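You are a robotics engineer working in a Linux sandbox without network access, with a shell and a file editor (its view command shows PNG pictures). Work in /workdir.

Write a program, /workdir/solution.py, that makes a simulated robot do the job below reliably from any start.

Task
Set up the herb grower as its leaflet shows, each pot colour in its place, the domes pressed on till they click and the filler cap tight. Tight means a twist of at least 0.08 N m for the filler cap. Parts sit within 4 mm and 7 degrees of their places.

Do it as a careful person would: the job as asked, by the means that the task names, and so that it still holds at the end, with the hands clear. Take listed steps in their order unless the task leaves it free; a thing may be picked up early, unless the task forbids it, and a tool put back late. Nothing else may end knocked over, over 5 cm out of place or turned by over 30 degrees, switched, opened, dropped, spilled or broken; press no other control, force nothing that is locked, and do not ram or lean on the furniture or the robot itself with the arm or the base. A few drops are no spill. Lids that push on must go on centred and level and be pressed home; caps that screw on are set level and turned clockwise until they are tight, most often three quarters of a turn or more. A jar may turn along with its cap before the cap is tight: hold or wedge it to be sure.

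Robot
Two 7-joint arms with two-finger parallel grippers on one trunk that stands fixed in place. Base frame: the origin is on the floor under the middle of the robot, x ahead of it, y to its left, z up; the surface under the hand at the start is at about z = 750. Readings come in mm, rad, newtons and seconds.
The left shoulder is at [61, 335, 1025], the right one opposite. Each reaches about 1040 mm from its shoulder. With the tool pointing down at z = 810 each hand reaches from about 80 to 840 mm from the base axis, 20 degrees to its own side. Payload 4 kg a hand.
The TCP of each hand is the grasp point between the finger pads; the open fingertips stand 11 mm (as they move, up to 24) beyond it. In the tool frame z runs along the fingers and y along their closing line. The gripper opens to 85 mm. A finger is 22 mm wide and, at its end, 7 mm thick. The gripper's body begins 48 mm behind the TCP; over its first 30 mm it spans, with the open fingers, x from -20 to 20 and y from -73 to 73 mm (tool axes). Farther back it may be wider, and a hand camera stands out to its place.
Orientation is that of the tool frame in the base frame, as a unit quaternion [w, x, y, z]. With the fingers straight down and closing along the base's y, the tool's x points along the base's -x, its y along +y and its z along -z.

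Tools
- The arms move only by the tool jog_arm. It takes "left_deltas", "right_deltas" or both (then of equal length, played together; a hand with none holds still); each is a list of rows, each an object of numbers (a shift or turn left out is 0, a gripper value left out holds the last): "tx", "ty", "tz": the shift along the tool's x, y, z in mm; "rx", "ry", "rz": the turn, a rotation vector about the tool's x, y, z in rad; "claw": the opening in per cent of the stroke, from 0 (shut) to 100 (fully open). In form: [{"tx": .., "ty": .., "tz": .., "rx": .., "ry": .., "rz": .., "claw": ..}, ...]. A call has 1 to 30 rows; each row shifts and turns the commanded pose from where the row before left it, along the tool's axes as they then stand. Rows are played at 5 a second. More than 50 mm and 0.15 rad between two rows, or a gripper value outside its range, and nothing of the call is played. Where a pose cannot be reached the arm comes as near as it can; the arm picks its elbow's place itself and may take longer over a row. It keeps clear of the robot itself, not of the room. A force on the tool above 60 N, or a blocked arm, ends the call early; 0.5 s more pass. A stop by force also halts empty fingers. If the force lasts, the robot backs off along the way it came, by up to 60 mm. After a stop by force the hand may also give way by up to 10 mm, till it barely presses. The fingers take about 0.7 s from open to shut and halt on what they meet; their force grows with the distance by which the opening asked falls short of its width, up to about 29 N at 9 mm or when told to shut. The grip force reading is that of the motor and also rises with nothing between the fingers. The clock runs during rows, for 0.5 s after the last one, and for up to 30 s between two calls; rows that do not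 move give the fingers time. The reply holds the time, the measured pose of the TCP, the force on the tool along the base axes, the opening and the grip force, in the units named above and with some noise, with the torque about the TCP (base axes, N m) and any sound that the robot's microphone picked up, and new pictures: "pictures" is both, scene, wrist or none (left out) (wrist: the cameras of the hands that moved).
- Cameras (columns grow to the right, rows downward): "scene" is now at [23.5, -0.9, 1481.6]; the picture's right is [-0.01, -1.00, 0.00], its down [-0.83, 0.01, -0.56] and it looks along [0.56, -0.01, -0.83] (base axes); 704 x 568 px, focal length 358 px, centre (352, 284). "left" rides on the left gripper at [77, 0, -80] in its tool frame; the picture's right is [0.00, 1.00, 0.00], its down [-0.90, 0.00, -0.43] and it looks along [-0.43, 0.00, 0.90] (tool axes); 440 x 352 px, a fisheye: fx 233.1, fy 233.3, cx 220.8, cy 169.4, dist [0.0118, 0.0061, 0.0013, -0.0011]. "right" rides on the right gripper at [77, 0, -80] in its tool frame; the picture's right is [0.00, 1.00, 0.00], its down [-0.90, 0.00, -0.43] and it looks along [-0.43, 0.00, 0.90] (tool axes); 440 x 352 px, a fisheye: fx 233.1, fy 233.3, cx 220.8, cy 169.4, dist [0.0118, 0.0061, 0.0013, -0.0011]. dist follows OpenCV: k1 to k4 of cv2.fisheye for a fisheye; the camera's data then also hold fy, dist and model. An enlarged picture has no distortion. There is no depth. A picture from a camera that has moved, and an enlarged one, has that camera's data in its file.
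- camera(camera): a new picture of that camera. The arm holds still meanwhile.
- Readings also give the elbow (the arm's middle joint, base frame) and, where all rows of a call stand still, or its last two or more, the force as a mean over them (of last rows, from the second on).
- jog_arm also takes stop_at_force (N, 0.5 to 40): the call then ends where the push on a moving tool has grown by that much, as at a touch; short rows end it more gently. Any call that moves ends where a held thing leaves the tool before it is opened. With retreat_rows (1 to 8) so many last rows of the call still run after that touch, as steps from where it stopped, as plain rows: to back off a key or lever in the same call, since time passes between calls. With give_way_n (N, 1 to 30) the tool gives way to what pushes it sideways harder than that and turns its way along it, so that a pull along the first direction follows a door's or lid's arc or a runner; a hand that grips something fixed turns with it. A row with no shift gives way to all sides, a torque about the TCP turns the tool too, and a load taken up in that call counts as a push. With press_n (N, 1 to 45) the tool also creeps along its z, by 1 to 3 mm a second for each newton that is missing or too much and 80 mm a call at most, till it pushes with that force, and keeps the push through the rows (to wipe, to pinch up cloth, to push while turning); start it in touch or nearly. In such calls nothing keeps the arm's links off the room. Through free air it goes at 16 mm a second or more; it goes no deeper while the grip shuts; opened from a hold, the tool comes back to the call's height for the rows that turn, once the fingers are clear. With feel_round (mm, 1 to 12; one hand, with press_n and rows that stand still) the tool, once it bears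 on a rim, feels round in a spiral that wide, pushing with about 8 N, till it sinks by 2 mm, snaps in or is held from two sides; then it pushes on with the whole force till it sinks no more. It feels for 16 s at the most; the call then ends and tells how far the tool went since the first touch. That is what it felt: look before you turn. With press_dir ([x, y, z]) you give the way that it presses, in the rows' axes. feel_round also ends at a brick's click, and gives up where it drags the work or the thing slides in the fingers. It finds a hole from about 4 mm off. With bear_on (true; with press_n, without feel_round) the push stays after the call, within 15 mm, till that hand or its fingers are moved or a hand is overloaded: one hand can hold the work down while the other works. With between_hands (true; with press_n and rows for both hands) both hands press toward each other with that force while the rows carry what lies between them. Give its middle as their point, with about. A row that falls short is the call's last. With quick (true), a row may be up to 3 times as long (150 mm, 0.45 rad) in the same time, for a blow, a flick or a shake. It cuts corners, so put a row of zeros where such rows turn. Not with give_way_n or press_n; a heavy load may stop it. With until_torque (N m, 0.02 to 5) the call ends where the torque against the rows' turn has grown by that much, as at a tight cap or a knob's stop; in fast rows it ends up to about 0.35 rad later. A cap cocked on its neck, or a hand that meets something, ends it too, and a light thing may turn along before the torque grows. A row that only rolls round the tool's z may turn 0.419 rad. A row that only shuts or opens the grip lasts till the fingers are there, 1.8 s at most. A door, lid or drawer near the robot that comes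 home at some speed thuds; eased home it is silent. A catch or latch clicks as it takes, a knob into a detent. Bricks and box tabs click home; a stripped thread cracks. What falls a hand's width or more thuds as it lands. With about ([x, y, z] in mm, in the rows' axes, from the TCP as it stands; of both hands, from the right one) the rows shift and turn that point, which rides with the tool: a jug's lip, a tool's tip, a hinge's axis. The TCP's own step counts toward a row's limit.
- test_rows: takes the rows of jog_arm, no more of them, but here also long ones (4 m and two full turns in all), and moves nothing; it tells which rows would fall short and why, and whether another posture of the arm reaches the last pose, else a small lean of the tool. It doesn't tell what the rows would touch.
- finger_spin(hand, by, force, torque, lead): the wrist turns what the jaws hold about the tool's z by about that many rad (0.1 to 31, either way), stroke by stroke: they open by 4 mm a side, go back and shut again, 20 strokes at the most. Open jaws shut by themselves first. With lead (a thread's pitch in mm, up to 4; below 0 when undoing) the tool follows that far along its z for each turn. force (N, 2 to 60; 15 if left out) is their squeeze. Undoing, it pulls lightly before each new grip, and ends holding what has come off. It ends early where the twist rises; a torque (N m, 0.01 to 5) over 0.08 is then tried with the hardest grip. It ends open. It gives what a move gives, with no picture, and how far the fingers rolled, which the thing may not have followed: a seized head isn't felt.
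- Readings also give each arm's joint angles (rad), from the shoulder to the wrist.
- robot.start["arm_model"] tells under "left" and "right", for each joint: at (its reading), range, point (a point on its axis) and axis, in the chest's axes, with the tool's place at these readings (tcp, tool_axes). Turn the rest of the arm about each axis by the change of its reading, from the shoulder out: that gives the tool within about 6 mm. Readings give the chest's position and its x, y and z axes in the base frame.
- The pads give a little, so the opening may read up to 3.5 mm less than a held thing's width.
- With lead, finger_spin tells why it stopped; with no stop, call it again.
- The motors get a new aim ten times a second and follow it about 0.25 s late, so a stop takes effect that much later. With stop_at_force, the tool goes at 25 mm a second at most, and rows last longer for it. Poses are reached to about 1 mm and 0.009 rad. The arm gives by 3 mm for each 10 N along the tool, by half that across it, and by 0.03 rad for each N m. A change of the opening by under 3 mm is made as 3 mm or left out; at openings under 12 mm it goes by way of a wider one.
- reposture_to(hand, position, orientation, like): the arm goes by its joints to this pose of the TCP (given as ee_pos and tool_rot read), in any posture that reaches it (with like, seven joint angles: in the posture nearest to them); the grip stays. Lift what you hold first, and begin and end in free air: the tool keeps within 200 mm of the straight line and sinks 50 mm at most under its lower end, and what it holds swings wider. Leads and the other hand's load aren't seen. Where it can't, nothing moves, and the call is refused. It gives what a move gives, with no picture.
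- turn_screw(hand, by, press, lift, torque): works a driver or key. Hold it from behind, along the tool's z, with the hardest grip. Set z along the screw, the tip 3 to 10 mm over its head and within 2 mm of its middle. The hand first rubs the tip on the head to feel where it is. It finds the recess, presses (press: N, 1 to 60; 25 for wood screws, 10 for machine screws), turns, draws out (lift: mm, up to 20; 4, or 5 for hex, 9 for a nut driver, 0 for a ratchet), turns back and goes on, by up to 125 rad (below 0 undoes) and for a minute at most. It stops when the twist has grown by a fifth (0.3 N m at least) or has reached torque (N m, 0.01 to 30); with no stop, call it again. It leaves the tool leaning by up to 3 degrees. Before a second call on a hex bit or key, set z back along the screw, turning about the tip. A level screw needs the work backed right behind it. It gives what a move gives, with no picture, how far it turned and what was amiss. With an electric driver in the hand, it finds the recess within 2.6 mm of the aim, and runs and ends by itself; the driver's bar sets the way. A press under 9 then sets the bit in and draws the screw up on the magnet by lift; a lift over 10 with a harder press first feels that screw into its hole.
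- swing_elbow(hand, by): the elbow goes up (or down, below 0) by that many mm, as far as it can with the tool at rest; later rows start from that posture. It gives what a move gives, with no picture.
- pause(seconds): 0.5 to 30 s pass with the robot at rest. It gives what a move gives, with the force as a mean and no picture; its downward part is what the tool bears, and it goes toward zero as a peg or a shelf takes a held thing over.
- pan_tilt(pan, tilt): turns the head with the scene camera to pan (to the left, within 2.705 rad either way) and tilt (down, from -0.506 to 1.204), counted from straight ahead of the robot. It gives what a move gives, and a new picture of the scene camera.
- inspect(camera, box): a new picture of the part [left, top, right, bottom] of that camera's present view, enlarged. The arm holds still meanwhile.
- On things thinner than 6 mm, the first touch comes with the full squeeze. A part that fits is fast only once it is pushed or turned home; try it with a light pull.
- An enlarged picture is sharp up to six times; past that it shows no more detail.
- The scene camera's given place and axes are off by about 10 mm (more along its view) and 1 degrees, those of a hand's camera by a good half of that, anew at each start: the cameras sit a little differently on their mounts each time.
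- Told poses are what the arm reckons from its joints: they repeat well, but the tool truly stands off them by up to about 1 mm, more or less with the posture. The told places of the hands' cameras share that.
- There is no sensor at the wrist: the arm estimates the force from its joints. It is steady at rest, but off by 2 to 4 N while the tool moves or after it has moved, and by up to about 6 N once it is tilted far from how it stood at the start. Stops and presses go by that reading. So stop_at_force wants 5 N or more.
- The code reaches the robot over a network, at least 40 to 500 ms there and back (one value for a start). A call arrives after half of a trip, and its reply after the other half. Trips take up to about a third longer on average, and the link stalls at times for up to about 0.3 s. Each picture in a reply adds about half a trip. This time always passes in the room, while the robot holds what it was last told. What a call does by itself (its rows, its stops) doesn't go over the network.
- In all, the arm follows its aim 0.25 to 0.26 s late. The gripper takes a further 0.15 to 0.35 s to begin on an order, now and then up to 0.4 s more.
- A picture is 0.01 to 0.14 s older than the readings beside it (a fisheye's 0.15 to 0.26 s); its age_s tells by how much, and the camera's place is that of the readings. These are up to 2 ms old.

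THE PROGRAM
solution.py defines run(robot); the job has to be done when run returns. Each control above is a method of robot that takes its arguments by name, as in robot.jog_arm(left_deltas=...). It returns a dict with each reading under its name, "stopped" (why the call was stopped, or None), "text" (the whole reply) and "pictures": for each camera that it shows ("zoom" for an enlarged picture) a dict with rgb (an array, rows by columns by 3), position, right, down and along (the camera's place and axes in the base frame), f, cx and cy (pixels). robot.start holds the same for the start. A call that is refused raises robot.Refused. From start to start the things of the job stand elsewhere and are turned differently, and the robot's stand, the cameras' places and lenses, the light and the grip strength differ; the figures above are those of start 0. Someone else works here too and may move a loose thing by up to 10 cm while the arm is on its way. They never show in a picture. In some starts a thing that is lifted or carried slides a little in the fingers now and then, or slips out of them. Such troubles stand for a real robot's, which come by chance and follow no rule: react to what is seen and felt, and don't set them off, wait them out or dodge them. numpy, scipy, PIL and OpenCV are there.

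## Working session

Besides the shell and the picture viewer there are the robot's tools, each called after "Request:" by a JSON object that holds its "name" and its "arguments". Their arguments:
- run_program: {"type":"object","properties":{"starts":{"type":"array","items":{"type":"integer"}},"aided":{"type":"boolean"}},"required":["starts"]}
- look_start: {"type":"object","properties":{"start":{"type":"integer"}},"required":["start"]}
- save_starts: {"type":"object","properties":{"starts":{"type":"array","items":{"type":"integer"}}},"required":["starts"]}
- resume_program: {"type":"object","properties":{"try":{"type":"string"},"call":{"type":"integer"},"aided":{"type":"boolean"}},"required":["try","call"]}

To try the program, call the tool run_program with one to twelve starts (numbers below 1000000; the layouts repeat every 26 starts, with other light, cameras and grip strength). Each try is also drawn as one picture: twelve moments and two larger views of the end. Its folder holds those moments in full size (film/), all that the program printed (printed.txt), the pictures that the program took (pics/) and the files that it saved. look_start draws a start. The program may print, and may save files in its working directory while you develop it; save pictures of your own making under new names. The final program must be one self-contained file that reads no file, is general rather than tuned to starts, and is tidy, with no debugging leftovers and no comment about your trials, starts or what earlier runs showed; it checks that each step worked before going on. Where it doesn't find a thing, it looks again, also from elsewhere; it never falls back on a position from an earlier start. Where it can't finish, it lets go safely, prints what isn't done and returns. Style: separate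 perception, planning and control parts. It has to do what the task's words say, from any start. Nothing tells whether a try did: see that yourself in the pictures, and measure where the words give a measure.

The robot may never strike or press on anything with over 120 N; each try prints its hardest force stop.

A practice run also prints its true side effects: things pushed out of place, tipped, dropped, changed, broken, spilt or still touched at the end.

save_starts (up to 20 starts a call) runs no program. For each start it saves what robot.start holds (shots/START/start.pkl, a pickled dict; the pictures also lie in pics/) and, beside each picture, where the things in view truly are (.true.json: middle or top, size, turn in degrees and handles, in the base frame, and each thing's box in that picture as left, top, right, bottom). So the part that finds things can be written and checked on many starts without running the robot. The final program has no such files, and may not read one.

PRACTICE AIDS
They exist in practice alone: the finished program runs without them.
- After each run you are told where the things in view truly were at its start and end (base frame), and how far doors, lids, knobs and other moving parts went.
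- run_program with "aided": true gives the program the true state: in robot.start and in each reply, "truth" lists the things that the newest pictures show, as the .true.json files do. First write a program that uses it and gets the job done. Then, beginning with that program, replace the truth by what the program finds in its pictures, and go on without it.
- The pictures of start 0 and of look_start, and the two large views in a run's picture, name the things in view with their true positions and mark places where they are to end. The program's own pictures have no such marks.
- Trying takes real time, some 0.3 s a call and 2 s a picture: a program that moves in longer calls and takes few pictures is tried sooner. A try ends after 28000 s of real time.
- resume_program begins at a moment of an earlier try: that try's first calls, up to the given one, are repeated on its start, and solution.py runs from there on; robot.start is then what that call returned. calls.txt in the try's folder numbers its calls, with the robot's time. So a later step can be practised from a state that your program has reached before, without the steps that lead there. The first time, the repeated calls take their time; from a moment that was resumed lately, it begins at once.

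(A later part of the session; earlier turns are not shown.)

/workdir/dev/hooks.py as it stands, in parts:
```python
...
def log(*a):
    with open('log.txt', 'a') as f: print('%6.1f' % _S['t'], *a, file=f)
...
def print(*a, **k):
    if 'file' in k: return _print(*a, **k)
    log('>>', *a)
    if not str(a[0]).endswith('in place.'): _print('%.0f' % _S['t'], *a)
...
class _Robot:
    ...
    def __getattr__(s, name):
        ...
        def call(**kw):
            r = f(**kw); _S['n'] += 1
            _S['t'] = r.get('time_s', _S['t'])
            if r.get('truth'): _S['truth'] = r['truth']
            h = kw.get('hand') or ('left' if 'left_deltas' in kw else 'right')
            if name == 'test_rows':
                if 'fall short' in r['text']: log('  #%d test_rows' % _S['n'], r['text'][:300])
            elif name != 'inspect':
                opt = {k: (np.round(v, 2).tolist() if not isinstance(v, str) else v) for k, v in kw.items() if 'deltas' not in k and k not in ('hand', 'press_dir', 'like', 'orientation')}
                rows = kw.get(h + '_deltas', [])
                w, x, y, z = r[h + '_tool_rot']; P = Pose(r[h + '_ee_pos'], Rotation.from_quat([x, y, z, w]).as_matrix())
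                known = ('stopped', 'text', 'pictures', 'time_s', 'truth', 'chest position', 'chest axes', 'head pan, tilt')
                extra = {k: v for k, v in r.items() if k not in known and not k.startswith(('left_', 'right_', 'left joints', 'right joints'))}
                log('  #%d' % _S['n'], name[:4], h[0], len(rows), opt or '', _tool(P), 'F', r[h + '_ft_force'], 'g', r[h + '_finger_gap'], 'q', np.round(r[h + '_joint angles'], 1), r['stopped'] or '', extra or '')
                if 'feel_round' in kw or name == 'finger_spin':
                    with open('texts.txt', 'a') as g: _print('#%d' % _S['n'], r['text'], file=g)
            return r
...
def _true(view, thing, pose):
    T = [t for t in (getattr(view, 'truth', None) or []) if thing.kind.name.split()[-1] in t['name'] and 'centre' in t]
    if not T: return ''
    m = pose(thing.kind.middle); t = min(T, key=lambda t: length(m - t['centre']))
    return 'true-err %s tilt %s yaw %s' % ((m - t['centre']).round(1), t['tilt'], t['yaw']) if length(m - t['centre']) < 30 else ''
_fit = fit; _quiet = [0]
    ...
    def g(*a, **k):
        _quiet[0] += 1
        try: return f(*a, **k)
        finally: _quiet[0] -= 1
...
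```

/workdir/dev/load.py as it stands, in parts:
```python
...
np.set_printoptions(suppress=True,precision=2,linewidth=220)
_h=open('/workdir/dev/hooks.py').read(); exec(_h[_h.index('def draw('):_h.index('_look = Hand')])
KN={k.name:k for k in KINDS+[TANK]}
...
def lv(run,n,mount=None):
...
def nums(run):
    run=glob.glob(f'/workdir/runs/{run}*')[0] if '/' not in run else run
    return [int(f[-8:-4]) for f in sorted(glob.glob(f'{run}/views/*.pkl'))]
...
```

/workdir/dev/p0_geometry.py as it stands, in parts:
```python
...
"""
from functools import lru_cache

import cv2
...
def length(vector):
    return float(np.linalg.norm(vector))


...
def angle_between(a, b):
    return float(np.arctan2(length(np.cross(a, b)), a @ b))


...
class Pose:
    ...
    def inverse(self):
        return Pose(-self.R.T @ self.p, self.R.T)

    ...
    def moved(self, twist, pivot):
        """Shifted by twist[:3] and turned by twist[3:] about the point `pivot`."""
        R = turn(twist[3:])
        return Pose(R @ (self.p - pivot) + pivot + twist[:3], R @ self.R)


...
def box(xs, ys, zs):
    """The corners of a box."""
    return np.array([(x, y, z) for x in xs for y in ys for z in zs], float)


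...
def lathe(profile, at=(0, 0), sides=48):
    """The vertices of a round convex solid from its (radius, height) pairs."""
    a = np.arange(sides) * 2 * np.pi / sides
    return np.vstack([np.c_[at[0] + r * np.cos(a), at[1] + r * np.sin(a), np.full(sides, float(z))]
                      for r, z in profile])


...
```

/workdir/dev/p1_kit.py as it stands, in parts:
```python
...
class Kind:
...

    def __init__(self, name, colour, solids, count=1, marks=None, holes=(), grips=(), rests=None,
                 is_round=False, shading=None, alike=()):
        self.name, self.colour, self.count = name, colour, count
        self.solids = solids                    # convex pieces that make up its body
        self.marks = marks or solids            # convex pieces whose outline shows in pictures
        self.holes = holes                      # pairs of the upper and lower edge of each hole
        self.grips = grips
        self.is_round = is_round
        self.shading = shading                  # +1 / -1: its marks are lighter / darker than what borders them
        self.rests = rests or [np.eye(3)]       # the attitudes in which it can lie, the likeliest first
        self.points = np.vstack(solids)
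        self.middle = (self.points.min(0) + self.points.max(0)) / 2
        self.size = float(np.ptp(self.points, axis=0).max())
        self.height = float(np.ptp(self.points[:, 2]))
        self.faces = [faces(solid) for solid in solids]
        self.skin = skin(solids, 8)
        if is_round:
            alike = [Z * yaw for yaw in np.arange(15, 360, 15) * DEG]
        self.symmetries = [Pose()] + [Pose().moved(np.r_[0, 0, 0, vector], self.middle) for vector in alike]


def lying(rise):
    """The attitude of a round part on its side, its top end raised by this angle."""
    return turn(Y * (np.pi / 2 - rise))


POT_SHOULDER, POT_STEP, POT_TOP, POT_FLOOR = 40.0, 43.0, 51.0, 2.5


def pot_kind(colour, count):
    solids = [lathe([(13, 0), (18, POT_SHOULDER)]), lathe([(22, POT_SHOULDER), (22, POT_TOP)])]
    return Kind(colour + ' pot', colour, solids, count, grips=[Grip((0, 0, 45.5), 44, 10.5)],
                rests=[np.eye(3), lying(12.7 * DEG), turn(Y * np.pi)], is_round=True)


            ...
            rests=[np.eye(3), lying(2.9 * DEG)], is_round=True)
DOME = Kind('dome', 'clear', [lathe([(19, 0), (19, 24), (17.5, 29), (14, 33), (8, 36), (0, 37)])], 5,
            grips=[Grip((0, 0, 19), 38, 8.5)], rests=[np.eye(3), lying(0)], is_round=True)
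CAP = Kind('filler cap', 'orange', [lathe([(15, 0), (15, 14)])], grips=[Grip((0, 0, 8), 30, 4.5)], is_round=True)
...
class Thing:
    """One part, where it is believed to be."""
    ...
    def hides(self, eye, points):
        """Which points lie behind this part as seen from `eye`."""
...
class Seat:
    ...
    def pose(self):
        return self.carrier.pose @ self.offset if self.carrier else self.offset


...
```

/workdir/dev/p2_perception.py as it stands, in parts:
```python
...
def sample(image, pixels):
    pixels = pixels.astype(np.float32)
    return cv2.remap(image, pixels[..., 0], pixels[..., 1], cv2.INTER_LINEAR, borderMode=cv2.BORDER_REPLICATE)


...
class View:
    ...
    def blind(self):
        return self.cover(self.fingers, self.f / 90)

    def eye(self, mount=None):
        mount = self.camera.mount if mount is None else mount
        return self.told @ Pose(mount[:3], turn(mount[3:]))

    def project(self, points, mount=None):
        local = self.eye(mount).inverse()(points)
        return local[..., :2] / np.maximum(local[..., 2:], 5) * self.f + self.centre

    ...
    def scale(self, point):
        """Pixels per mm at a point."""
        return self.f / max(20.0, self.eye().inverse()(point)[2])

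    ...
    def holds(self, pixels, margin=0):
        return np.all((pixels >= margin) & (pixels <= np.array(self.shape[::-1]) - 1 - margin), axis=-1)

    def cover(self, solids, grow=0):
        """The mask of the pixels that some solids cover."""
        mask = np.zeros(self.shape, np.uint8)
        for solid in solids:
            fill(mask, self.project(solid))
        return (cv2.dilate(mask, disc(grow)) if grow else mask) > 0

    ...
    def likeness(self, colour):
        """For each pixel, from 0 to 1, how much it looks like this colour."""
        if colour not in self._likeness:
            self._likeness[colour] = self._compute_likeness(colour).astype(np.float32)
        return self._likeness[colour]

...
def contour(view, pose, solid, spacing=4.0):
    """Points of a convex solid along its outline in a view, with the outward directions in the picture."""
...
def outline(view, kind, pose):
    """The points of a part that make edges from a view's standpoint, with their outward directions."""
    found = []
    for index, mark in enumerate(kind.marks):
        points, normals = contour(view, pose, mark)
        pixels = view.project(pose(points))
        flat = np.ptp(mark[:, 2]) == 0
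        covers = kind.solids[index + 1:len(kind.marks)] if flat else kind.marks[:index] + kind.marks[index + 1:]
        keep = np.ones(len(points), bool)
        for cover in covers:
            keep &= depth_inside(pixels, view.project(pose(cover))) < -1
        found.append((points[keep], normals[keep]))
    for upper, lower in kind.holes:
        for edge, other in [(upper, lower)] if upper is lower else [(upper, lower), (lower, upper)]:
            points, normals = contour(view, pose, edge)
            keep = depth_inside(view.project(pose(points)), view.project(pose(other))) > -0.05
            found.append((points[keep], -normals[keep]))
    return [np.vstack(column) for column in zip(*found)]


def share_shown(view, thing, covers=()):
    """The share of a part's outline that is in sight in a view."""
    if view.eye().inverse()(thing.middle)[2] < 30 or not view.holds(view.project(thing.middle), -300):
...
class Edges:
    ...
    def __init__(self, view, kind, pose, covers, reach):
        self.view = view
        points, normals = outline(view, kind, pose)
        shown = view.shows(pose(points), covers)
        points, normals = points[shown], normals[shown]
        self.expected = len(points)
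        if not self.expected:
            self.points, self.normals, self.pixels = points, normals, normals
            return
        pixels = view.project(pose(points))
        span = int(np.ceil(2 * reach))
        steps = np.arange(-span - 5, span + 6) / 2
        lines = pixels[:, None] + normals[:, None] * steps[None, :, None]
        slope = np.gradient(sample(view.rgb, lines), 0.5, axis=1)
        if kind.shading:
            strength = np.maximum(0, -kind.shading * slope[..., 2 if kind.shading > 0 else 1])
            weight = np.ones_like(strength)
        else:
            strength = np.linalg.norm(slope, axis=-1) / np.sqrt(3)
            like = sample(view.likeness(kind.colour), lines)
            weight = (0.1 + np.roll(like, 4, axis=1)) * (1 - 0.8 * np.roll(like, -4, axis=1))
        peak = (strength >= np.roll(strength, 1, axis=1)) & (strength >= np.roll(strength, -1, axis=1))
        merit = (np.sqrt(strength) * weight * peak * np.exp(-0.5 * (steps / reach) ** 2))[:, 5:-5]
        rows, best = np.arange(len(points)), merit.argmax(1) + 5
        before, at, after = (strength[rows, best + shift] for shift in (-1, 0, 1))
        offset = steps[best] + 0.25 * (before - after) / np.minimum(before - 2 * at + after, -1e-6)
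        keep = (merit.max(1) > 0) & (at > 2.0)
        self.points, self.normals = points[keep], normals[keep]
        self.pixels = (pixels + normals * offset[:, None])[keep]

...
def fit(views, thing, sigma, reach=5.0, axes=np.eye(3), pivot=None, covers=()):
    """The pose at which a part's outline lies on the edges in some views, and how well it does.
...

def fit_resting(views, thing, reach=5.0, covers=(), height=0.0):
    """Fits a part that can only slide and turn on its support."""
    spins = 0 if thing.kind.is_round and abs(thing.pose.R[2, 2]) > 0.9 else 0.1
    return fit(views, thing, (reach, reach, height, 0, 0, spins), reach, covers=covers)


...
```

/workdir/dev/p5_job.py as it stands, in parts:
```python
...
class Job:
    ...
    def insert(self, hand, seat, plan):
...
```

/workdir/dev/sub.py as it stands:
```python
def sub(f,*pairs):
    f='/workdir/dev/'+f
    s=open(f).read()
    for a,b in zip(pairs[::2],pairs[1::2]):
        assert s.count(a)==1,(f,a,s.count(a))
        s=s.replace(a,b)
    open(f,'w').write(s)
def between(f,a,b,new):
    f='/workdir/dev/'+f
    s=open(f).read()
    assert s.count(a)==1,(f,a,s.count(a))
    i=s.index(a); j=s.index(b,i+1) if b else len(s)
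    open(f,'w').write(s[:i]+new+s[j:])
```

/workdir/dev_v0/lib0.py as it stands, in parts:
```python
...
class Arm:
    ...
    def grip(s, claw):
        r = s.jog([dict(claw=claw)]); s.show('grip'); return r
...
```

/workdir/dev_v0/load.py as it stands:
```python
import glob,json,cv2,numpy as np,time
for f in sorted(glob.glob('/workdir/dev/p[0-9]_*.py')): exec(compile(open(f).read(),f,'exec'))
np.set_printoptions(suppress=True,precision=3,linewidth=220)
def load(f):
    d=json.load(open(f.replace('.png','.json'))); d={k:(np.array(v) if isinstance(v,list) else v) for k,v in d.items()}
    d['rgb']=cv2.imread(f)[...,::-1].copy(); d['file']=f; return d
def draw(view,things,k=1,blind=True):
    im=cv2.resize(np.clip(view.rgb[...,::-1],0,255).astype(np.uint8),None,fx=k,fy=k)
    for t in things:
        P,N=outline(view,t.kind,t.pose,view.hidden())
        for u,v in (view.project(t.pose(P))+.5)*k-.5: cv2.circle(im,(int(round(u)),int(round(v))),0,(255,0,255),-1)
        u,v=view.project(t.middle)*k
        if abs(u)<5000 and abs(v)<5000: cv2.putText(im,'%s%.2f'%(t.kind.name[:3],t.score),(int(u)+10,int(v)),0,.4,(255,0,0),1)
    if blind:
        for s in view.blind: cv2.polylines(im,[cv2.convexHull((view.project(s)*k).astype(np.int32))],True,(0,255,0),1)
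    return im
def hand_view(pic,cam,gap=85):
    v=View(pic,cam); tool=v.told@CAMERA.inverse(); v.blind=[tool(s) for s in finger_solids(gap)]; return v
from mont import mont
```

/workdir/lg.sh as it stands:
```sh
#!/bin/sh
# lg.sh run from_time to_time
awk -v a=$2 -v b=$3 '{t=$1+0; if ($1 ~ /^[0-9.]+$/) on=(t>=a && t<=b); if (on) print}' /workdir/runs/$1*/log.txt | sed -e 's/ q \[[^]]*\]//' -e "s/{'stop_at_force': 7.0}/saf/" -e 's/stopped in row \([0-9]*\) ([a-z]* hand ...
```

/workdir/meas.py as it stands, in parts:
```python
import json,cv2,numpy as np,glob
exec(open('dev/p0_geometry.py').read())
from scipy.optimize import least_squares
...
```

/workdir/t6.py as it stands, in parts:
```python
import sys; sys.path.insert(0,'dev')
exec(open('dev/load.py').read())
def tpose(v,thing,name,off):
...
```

View /workdir/tmp/a.png

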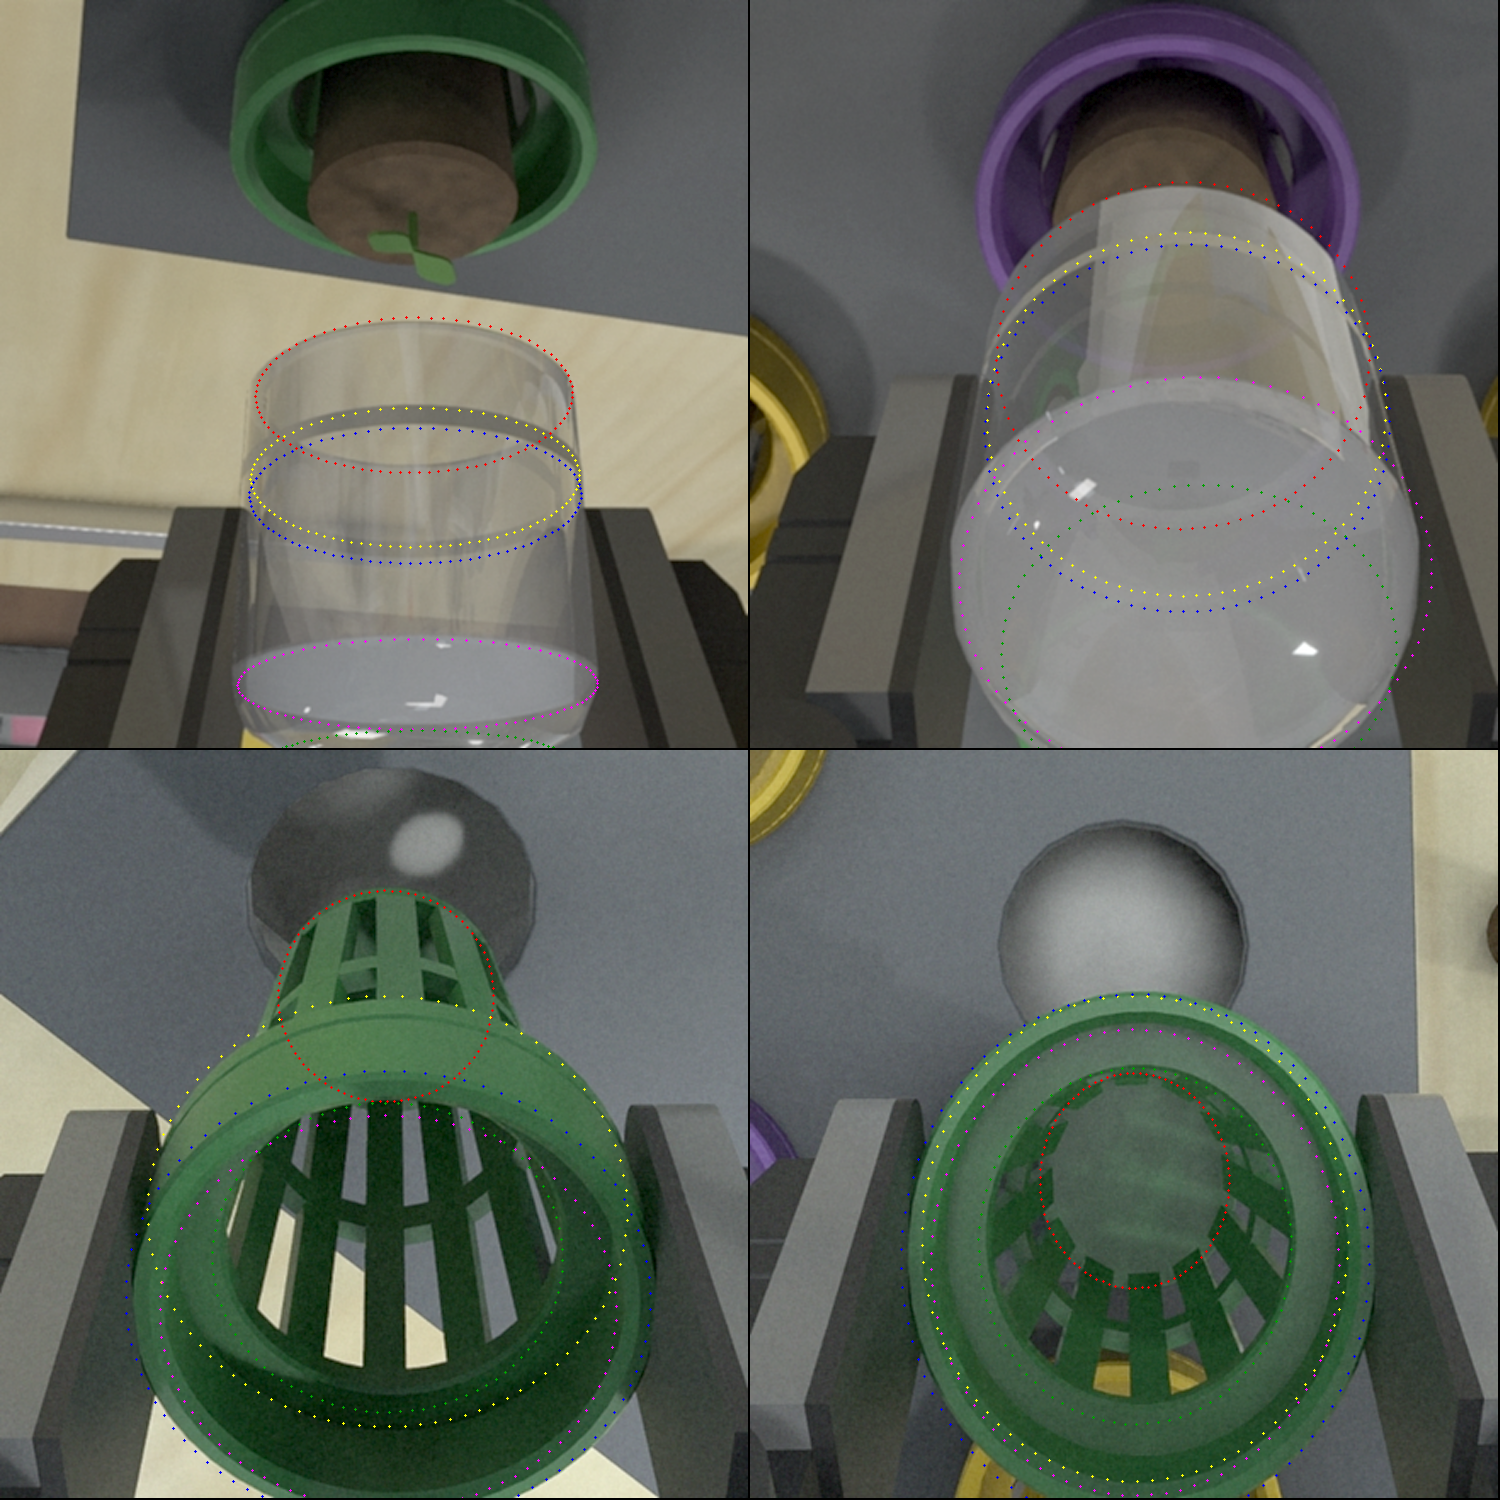

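```bash
cd /workdir && python3 - <<'EOF'
import sys; sys.path.insert(0,'dev')
from sub import *
sub('p0_geometry.py',"from functools import lru_cache\n","import copy\nfrom functools import lru_cache\n")
sub('p1_kit.py',
"marks=None, holes=(), grips=(), rests=None,","marks=None, holes=(), rings=(), grips=(), rests=None,",
"""        self.grips = grips
        self.is_round""","""        self.rings = rings                      # circles round it that show from close by
        self.grips = grips
        self.is_round""",
"""self.middle) for vector in alike]

""","""self.middle) for vector in alike]

    def squeezed(self, line, share):
        \"\"\"This round kind as it looks while a grip along a line leaves it a share of its width.\"\"\"
        across = np.cross(line, Z)
        squeeze = np.eye(3) + (1 - share) * (0.3 * np.outer(across, across) - np.outer(line, line))
        kind = copy.copy(self)
        kind.marks, kind.rings = ([points @ squeeze for points in group] for group in (self.marks, self.rings))
        return kind

""",
"40.0, 43.0, 51.0, 2.5","39.5, 43.8, 51.0, 3.3",
"lathe([(22, POT_SHOULDER), (22, POT_TOP)])]","lathe([(22, POT_SHOULDER), (22, POT_TOP - 1), (21, POT_TOP)])]",
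"""[lathe([(19, 0), (19, 24), (17.5, 29), (14, 33), (8, 36), (0, 37)])], 5,
""","""[lathe([(18.6, 0), (19, 1), (19, 31), (17, 34), (11, 36.3), (0, 37)])], 5,
            rings=[lathe([(19, z)]) for z in (9.4, 11.3, 30.3)],
""")
sub('p2_perception.py',
"""            found.append((points[keep], -normals[keep]))
""","""            found.append((points[keep], -normals[keep]))
    for ring in kind.rings if view.scale(pose.p) > 3 else ():
        points, normals = contour(view, pose, ring)
        keep = np.sum(points[:, :2] * (pose.inverse()(view.eye().p) - points)[:, :2], axis=1) > 0
        found.append((points[keep], normals[keep]))
""",
"""            weight = np.ones_like(strength)
        else:
            strength = np.linalg.norm(slope, axis=-1) / np.sqrt(3)
            like = sample(view.likeness(kind.colour), lines)
""","""            weight = 1
        elif kind.rings and view.scale(pose.p) > 3:
            strength, weight = np.linalg.norm(slope, axis=-1), 1
        else:
            strength = np.linalg.norm(slope, axis=-1) / np.sqrt(3)
            like = sample(view.likeness(kind.colour), lines)
""",
"""def fit_resting(""","""def scan(view, thing, twists, pivot, step, covers=()):
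    \"\"\"Of some twists about a pivot, the one that puts most of a part's outline within about `step` mm of edges.\"\"\"
    points, normals = outline(view, thing.kind, thing.pose)
    points = thing.pose(points)
    shown = np.flatnonzero(~np.any([cover.hides(view.eye().p, points) for cover in covers], axis=0) if covers else points[:, 0])
    chosen = shown[::len(shown) // 200 + 1]
    points, normals = points[chosen], normals[chosen]
    blur = max(1.0, 0.5 * step * view.scale(thing.middle))
    image = np.log(cv2.GaussianBlur(view.rgb, (0, 0), blur) + 20)
    across, down = (cv2.Sobel(image, cv2.CV_32F, *order, ksize=1) * blur for order in ((1, 0), (0, 1)))
    tensor = np.dstack([(across * across).sum(-1), 2 * (across * down).sum(-1), (down * down).sum(-1)])
    weights = np.c_[normals[:, 0] ** 2, normals.prod(1), normals[:, 1] ** 2]
    like, unknown = view.likeness(thing.kind.colour), view.blind.astype(np.float32)
    scores = []
    for batch in np.array_split(twists, len(twists) // 2000 + 1):
        turns = Rotation.from_rotvec(batch[:, 3:]).as_matrix()
        pixels = view.project((points - pivot) @ turns.transpose(0, 2, 1) + pivot + batch[:, None, :3])
        tensors = sample(tensor, pixels)
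        along = np.sum(tensors * weights, axis=-1)
        score = along / (tensors[..., 0] + tensors[..., 2] + 0.03 ** 2)
        score *= score
        if not thing.kind.rings:
            score += 0.5 * (sample(like, pixels - 2.5 * blur * normals) - sample(like, pixels + 2.5 * blur * normals))
        scores.append(np.where(view.holds(pixels) & (sample(unknown, pixels) < 0.5), score, 0.3).mean(1))
    return np.concatenate(scores)


def fit_held(view, load, tool, grip, gap):
    \"\"\"The pose of a part between the fingers, where it may have slid and swung, and how well it fits.\"\"\"
    pivot, line = load.pose(grip.point), tool.R[:, 1]
    kind = load.kind.squeezed(load.pose.R.T @ line, min(1, (gap + 0.8) / grip.width)) if load.kind.is_round else load.kind
    thing = Thing(kind, load.pose)
    lever = np.linalg.norm(kind.points - grip.point, axis=1).max()
    for step, shifts, swings in ((1.2, 7, 10), (0.5, 4, 4)):
        steps = box(np.arange(-shifts, shifts + 1), np.arange(-shifts, shifts + 1), np.arange(-swings, swings + 1)) * step
        twists = np.c_[steps[:, :2] @ tool.R[:, [0, 2]].T, np.outer(steps[:, 2] / lever, line)]
        scores = scan(view, thing, twists, pivot, step) - 0.006 * np.linalg.norm(steps, axis=1)
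        thing.pose = thing.pose.moved(twists[scores.argmax()], pivot)
    return fit([view], thing, (1, 0.3, 1, 0.01, 0.02, 0.01), 0.8, tool.R, pivot)


def fit_resting(""")
EOF
cat > t8.py <<'EOF'
import sys; sys.path.insert(0,'dev')
exec(open('dev/load.py').read())
def terr(v,kind,pose):
    T=[t for t in (v.truth or []) if kind.name.split()[-1] in t['name'] and 'centre' in t]
    if not T: return ''
    m=pose(kind.middle); t=min(T,key=lambda t:length(m-t['centre']))
    return 'err %s tilt %s'%((m-t['centre']).round(1),t['tilt']) if length(m-t['centre'])<30 else ''
ims=[]
for run in sys.argv[2:]:
    for n in nums(run):
        v=lv(run,n)
        if not v.load or sys.argv[1] not in v.load.kind.name+'*': continue
        gap=2*abs(v.tool.inverse()(v.fingers[0])[:,1]).min()
        L=v.load; g=min(L.kind.grips,key=lambda g:length(L.pose(g.point)-v.tool.p))
        t0=time.process_time(); p,q=fit_held(v,L,v.tool,g,gap)
        print(run,n,L.kind.name,'gap %.1f q %.2f'%(gap,q),'moved',(v.tool.R.T@(p(L.kind.middle)-L.middle)).round(1),'tilt %.1f'%np.degrees(angle_between(p.R[:,2],Z)),terr(v,L.kind,p),'%.1fs'%(time.process_time()-t0))
        k=L.kind.squeezed(L.pose.R.T@v.tool.R[:,1],min(1,(gap+.8)/g.width)) if L.kind.is_round else L.kind
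        im=draw(v,[(Thing(k,p),M)]); c=np.zeros((440,440,3),np.uint8); c[:im.shape[0],:im.shape[1]]=im[:440,:440]; cv2.putText(c,str(n),(4,16),0,.6,(0,0,255),2); ims.append(c)
ims=ims[:12]
while len(ims)%4: ims.append(np.zeros_like(ims[0]))
cv2.imwrite('tmp/a.png',np.vstack([np.hstack(ims[i:i+4]) for i in range(0,len(ims),4)]))
EOF
python3 t8.py '*' 010_start0 010_start2;python3 t8.py dome 010_start0 010_start2 >/dev/null
```

```text
010_start0 59 pot deck gap 10.0 q 0.74 moved [ 0.8  0.5 -0.6] tilt 0.3 err [-1.5 -1.3  0.3] tilt 0 0.2s
010_start0 78 green pot gap 40.4 q 0.85 moved [-2.   0.3  2.5] tilt 2.4 err [-1.7  0.1 -2.1] tilt 0 0.2s
010_start0 99 purple pot gap 40.0 q 0.77 moved [-1.   0.2  2. ] tilt 0.9 err [-1.9 -0.5 -1.8] tilt 0 0.2s
010_start0 118 yellow pot gap 40.4 q 1.00 moved [0.3 0.4 0.8] tilt 1.3 err [-1.2 -0.6 -0.5] tilt 0 0.1s
010_start0 138 yellow pot gap 40.0 q 0.76 moved [-2.2  0.3  4.9] tilt 0.9 err [-2.3  0.5 -4.8] tilt 0 0.2s
010_start0 158 green pot gap 40.4 q 0.53 moved [-0.   0.   3.7] tilt 1.0 err [-0.8 -1.9 -2.5] tilt 0 0.1s
010_start0 180 plug gap 24.4 q 0.63 moved [-3.7 -0.1  4.4] tilt 1.2 err [-2.7 -3.6 -5.9] tilt 1 0.2s
010_start0 199 plug gap 24.4 q 1.00 moved [ 0.2 -0.1 -0. ] tilt 1.0 err [-1.  -0.7 -0.8] tilt 0 0.2s
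010_start0 219 plug gap 24.4 q 0.97 moved [-1.1 -0.1 -0.1] tilt 0.8 err [-1.2 -1.5 -1.1] tilt 1 0.2s
010_start0 238 plug gap 24.4 q 0.95 moved [-1.1 -0.2  0.6] tilt 0.1 err [-0.8 -1.9 -1.4] tilt 0 0.2s
010_start0 258 plug gap 24.4 q 0.96 moved [-1.4 -0.   0.5] tilt 0.1 err [-1.6 -2.2 -1.5] tilt 0 0.2s
010_start0 279 dome gap 34.4 q 0.65 moved [-2.5 -0.   7.3] tilt 8.5 err [-2.5  5.1 -4.5] tilt 0 0.2s
010_start0 286 dome gap 37.2 q 0.79 moved [ 2.1  0.  -1.4] tilt 7.9 err [-0.8  2.9 -3.8] tilt 2 0.2s
010_start0 310 dome gap 35.2 q 0.99 moved [ 1.8 -0.6  1.4] tilt 0.6 err [-2.1 -0.6 -2.4] tilt 0 0.2s
010_start0 320 dome gap 37.6 q 0.62 moved [ 5.7 -0.4  7.8] tilt 23.3 err [ 0.4  0.6 -8.9] tilt 1 0.2s
010_start0 327 dome gap 37.6 q 0.96 moved [ 4.8 -0.   3.1] tilt 0.1 err [-2.9 -1.6 -3.2] tilt 2 0.2s
010_start2 59 pot deck gap 9.9 q 0.76 moved [-0.3  0.  -0.6] tilt 0.2 err [-0.4 -0.9 -0. ] tilt 0 0.2s
010_start2 78 green pot gap 40.3 q 1.00 moved [-0.2 -0.3  0.3] tilt 0.6 err [-0.  -0.2 -0.5] tilt 0 0.1s
010_start2 97 purple pot gap 39.7 q 0.99 moved [-0.9 -0.3  0.1] tilt 0.8 err [ 0.   0.1 -0.3] tilt 0 0.1s
010_start2 118 yellow pot gap 40.0 q 0.90 moved [-1.1 -0.6  1. ] tilt 2.1 err [ 0.9 -1.3 -0.2] tilt 0 0.1s
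010_start2 139 yellow pot gap 40.0 q 0.98 moved [-0.1  0.  -0.1] tilt 1.1 err [-0.4  0.2 -0.2] tilt 1 0.1s
010_start2 158 green pot gap 40.0 q 0.99 moved [0.3 0.4 0.7] tilt 1.6 err [-0.1 -1.  -0.7] tilt 1 0.2s
010_start2 179 plug gap 24.0 q 0.97 moved [-0.6 -0.4  0.8] tilt 0.5 err [-0.5 -0.8 -1.1] tilt 0 0.2s
010_start2 199 plug gap 24.3 q 0.95 moved [-1.   0.2  0.6] tilt 1.4 err [-1.1 -0.5 -1.6] tilt 1 0.2s
010_start2 218 plug gap 24.3 q 0.98 moved [-1.1 -0.   1.2] tilt 0.7 err [-1.2 -0.6 -2.1] tilt 1 0.2s
010_start2 237 plug gap 25.0 q 0.99 moved [-0.5 -0.   0.6] tilt 0.8 err [-0.5  0.2 -1.1] tilt 1 0.2s
010_start2 256 plug gap 24.3 q 0.84 moved [-2.7 -0.2  2.8] tilt 1.1 err [-1.6 -2.4 -3.4] tilt 0 0.2s
010_start2 275 dome gap 34.9 q 0.99 moved [ 1.  -0.1  2.4] tilt 1.0 err [-0.8 -1.4 -2.4] tilt 0 0.1s
010_start2 283 dome gap 37.8 q 0.86 moved [-2.9 -0.3  3.3] tilt 1.7 err [-1.7 -1.3 -1.9] tilt 4 0.2s
010_start2 306 dome gap 34.6 q 1.00 moved [ 2.5 -0.1  0.4] tilt 0.4  0.2s
010_start2 316 dome gap 37.1 q 0.94 moved [-1.2  0.2  3.8] tilt 2.4  0.2s
010_start2 323 dome gap 37.1 q 0.83 moved [4.5 0.3 1. ] tilt 12.5  0.1s
```

View /workdir/tmp/a.png

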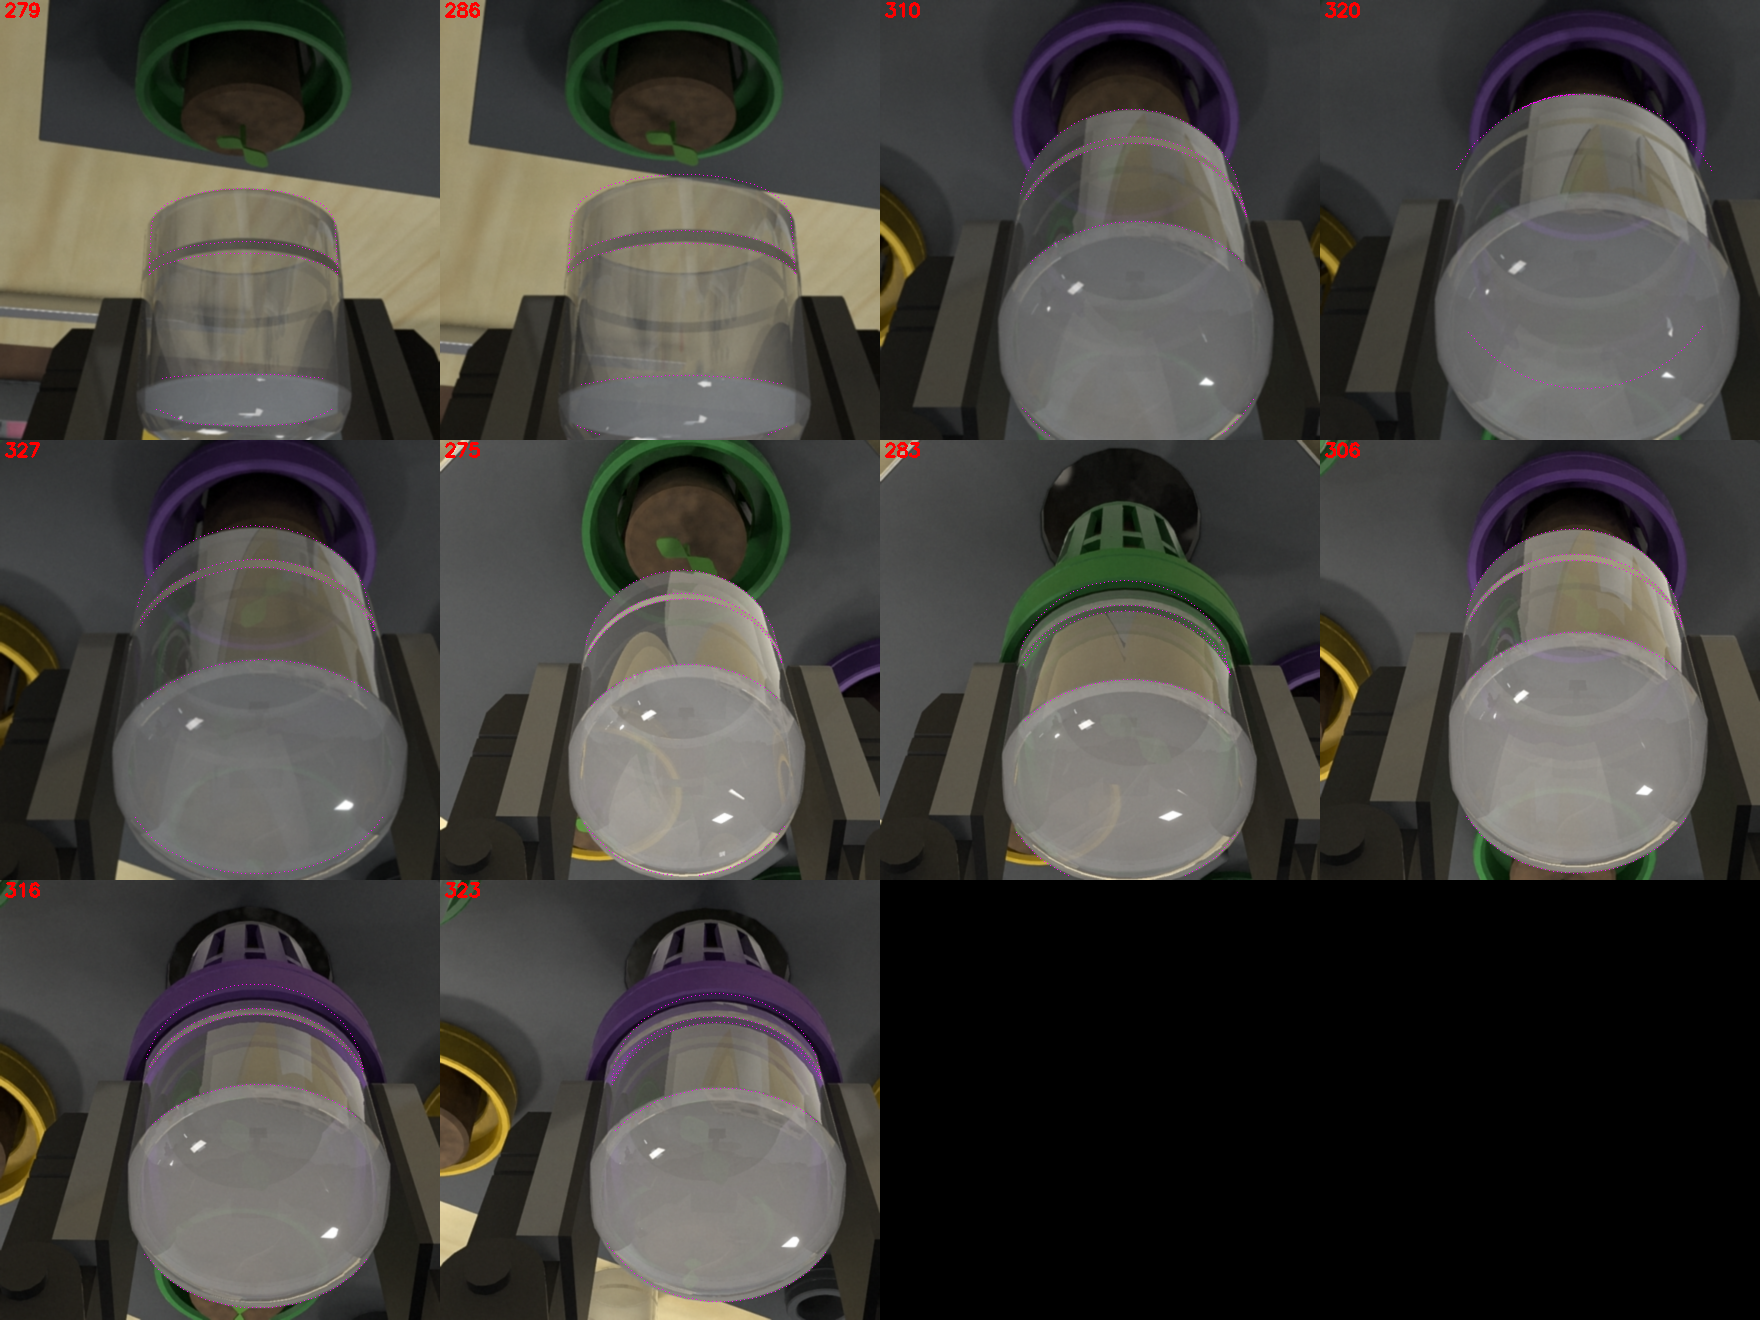

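```bash
cd /workdir && python3 - <<'EOF'
import sys; sys.path.insert(0,'dev')
from sub import *
sub('hooks.py',"if k not in known and not k.startswith(('left_', 'right_', 'left joints', 'right joints'))}","if k not in known and not k.startswith(('left_', 'right_', 'left joints', 'right joints', 'stopped'))}",
"r['stopped'] or '', extra or '')","extra or '', r['stopped'] or '')")
EOF
sed -i 's/| cut -c1/| sed -e "s\/; the commanded pose[^{]*\/ \/" -e "s\/stopped in row \/S\/g" -e "s\/the [a-z]* tool went since the first touch\/went\/" | cut -c1/' lg.sh; ./lg.sh 010_start2 390 462 260; grep -c heard runs/010*/log.txt
```

```text
 392.0 #272 r 1 [374.7 -64. 783.9] yaw 60 tilt 0 F [-0.9, -3.7, 0.9] g 34.9 
 395.3 #274 r 13 [588.5 -25.2 900.4] yaw 45 tilt 0 F [0.9, -2.9, 1.1] g 34.9 
 395.3 fit 275 dome q 0.65 moved [2.3 2.5 3.6] [ 0.4 -0.4 0. ] true-err [0.9 0.3 3.6] tilt 0 yaw -82.0
 395.3 fit 275 green pot q 0.63 moved [ 0.1 -0.6 0. ] [ 0. 0. -0.] true-err [ 0.1 0.1 -0.9] tilt 0 yaw 88.0
 396.6 #276 r 3 [598.4 -18. 877.7] yaw 45 tilt -0 F [1.7, -1.1, 1.0] g 37.8 
 397.8 #277 r 3 [597.9 -18.1 878.1] yaw 45 tilt -0 F [1.4, -1.0, 0.7] g 37.8 
 399.3 #278 r 5 saf [597.1 -18.1 869.2] yaw 45 tilt -0 F [1.4, 0.6, 1.2] g 37.8 
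 400.6 #279 r 5 saf [596.9 -18. 869.2] yaw 45 tilt -0 F [1.0, 0.2, 1.5] g 37.8 TOUCH3 {'S3 (right hand)': "the force on the tool changed by as much as was asked; the commanded pose now lies on the row's line, as far along as the tool got"}
 407.3 #280 r 5 {'press_n': 28, 'feel_round': 4} [598.7 -17.4 860.6] yaw 45 tilt 0 F [1.4, 0.2, 1.1] g 37.8 S5 (right hand): it sank and bears again, or is held from two sides {'went': [1.7, 0.5, -8.6], 'heard': 'snap', 'S5 (right hand)': 'it sank and bears ag
 408.8 #282 r 4 [588.1 -26. 899.2] yaw 45 tilt 0 F [1.3, 1.6, -0.5] g 37.8 
 408.8 fit 283 dome q 0.76 moved [-3.9 -4. -0.7] [ 2.2 -2.2 -0. ] true-err [-3.4 -3.4 0.7] tilt 4 yaw -84.0
 408.8 fit 283 green pot q 0.03 moved [ 0.2 -0.3 0. ] [ 0. 0. -0.] 
 410.1 #284 r 3 [600.9 -16. 877.1] yaw 45 tilt -4 F [-0.8, -4.4, 0.0] g 37.8 
 411.3 #285 r 3 [601.4 -13.1 879.4] yaw 45 tilt -4 F [-2.5, -3.5, -0.6] g 37.8 
 412.4 #286 r 3 [602.1 -13. 877.8] yaw 45 tilt -5 F [-2.8, -5.0, -0.7] g 37.8 
 414.0 #287 r 5 saf [602.3 -13.3 868.7] yaw 45 tilt -4 F [-2.5, -2.8, -0.1] g 37.8 
 415.4 #288 r 4 saf [602. -13.8 861. ] yaw 45 tilt -4 F [-2.8, -5.2, 0.4] g 37.8 TOUCH4 {'S4 (right hand)': "the force on the tool changed by as much as was asked; the commanded pose now lies on the row's line, as far along as the tool got"}
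 426.6 #289 r 5 {'press_n': 28, 'feel_round': 4} [597.1 -20.6 860.4] yaw 45 tilt -4 F [-0.9, 1.4, 8.2] g 37.8 {'went': [-5.0, -7.0, -0.3]}
 427.3 #290 r 1 [597.2 -20.5 860.5] yaw 45 tilt -3 F [0.8, 2.7, 4.8] g 37.8 
 428.9 #291 r 1 [597.2 -20.5 860.4] yaw 45 tilt -3 F [0.3, 0.9, -1.3] g 49.6 
 430.1 #292 r 3 [596.6 -21.9 900.1] yaw 45 tilt -4 F [0.3, -0.8, -1.4] g 49.6 
 431.8 #294 r 5 [589.3 -34. 906.8] yaw 60 tilt 12 F [-0.2, -2.5, -0.9] g 85.1 
 431.8 fit 295 dome q 0.39 moved [-0.9 -2.1 -0.4] [0.1 0. 0. ] true-err [ 0.1 2.5 -2.3] tilt 0 yaw -84.0
 431.8 >> The dome is in place.
 431.8 plan dome [ 442.1 -214.8 768.5] 0.6s cost 1.2 side -1 pick [ 442.1 -214.8 783.2] yaw 30 tilt 0 gap 64 drop 0.0 -> seat [600.1 -90.4 859.8] yaw 30 tilt 0
 434.8 #297 r 8 [ 441.8 -213.8 851.8] yaw 30 tilt 0 F [0.2, -3.1, 0.9] g 85.1 
 434.8 notice [298] 0.2s dome [ 440. -217.2 768.5] 0.78; dome [ 354. -194.9 768.5] 0.60
 434.8 plan dome [ 440. -217.2 768.5] 0.4s cost 1.2 side -1 pick [ 440. -217.2 783.2] yaw 30 tilt 0 gap 64 drop 0.0 -> seat [600.1 -90.4 859.8] yaw 30 tilt 0
 436.8 #300 r 3 [ 440.1 -216.9 844.2] yaw 30 tilt -0 F [1.6, -1.3, -0.9] g 64.3 
 437.9 #301 r 3 [ 439.8 -217.7 818.9] yaw 30 tilt 0 F [1.6, -0.3, 0.9] g 64.3 
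 440.3 #302 r 9 saf [ 440.2 -217.2 783.6] yaw 30 tilt 0 F [0.2, -0.8, -0.4] g 64.3 
 441.7 #303 r 1 [ 440.2 -217.7 783.5] yaw 30 tilt 0 F [-0.2, -1.0, 0.2] g 34.6 
 445.0 #305 r 13 [599.9 -90.7 900.7] yaw 30 tilt 0 F [0.1, -1.4, 0.6] g 34.6 
 445.0 fit 306 dome q 0.64 moved [3.4 2.3 5. ] [ 1.6 -2.4 -0. ] 
 445.0 fit 306 purple pot q 0.68 moved [-2. -2.9 0. ] [ 0. -0. -0.] true-err [ 0.1 -0.3 -0.9] tilt 0 yaw 161.0
 446.4 #307 r 3 [595.5 -95.1 876. ] yaw 30 tilt -3 F [0.4, -2.2, 1.1] g 36.8 
 447.6 #308 r 3 [595.1 -95.9 877.1] yaw 30 tilt -3 F [0.4, -2.7, 0.4] g 37.1 
 448.8 #309 r 3 [594.9 -95.9 876.5] yaw 30 tilt -3 F [0.8, -2.9, 0.3] g 37.1 
 449.9 #310 r 3 [595.2 -95.1 876.3] yaw 30 tilt -3 F [1.1, -2.9, 0.9] g 37.1 
 451.5 #311 r 5 saf [595.6 -94.7 868.9] yaw 30 tilt -3 F [-0.1, -2.9, 4.2] g 37.1 
 452.6 #312 r 5 saf [595.6 -94.4 868.6] yaw 30 tilt -3 F [0.5, -2.4, -0.3] g 37.1 TOUCH3 {'S3 (right hand)': "the force on the tool changed by as much as was asked; the commanded pose now lies on the row's line, as far along as the tool got"}
 460.9 #313 r 5 {'press_n': 28, 'feel_round': 4} [594.5 -92.1 861.3] yaw 30 tilt -1 F [1.5, -3.1, 1.1] g 37.1 S5 (right hand): it sank and bears again, or is held from two sides {'went': [-1.5, 2.5, -7.2], 'heard': 'snap', 'S5 (right hand)': 'it sank and bears
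runs/010_start0/log.txt:1
runs/010_start2/log.txt:2
```

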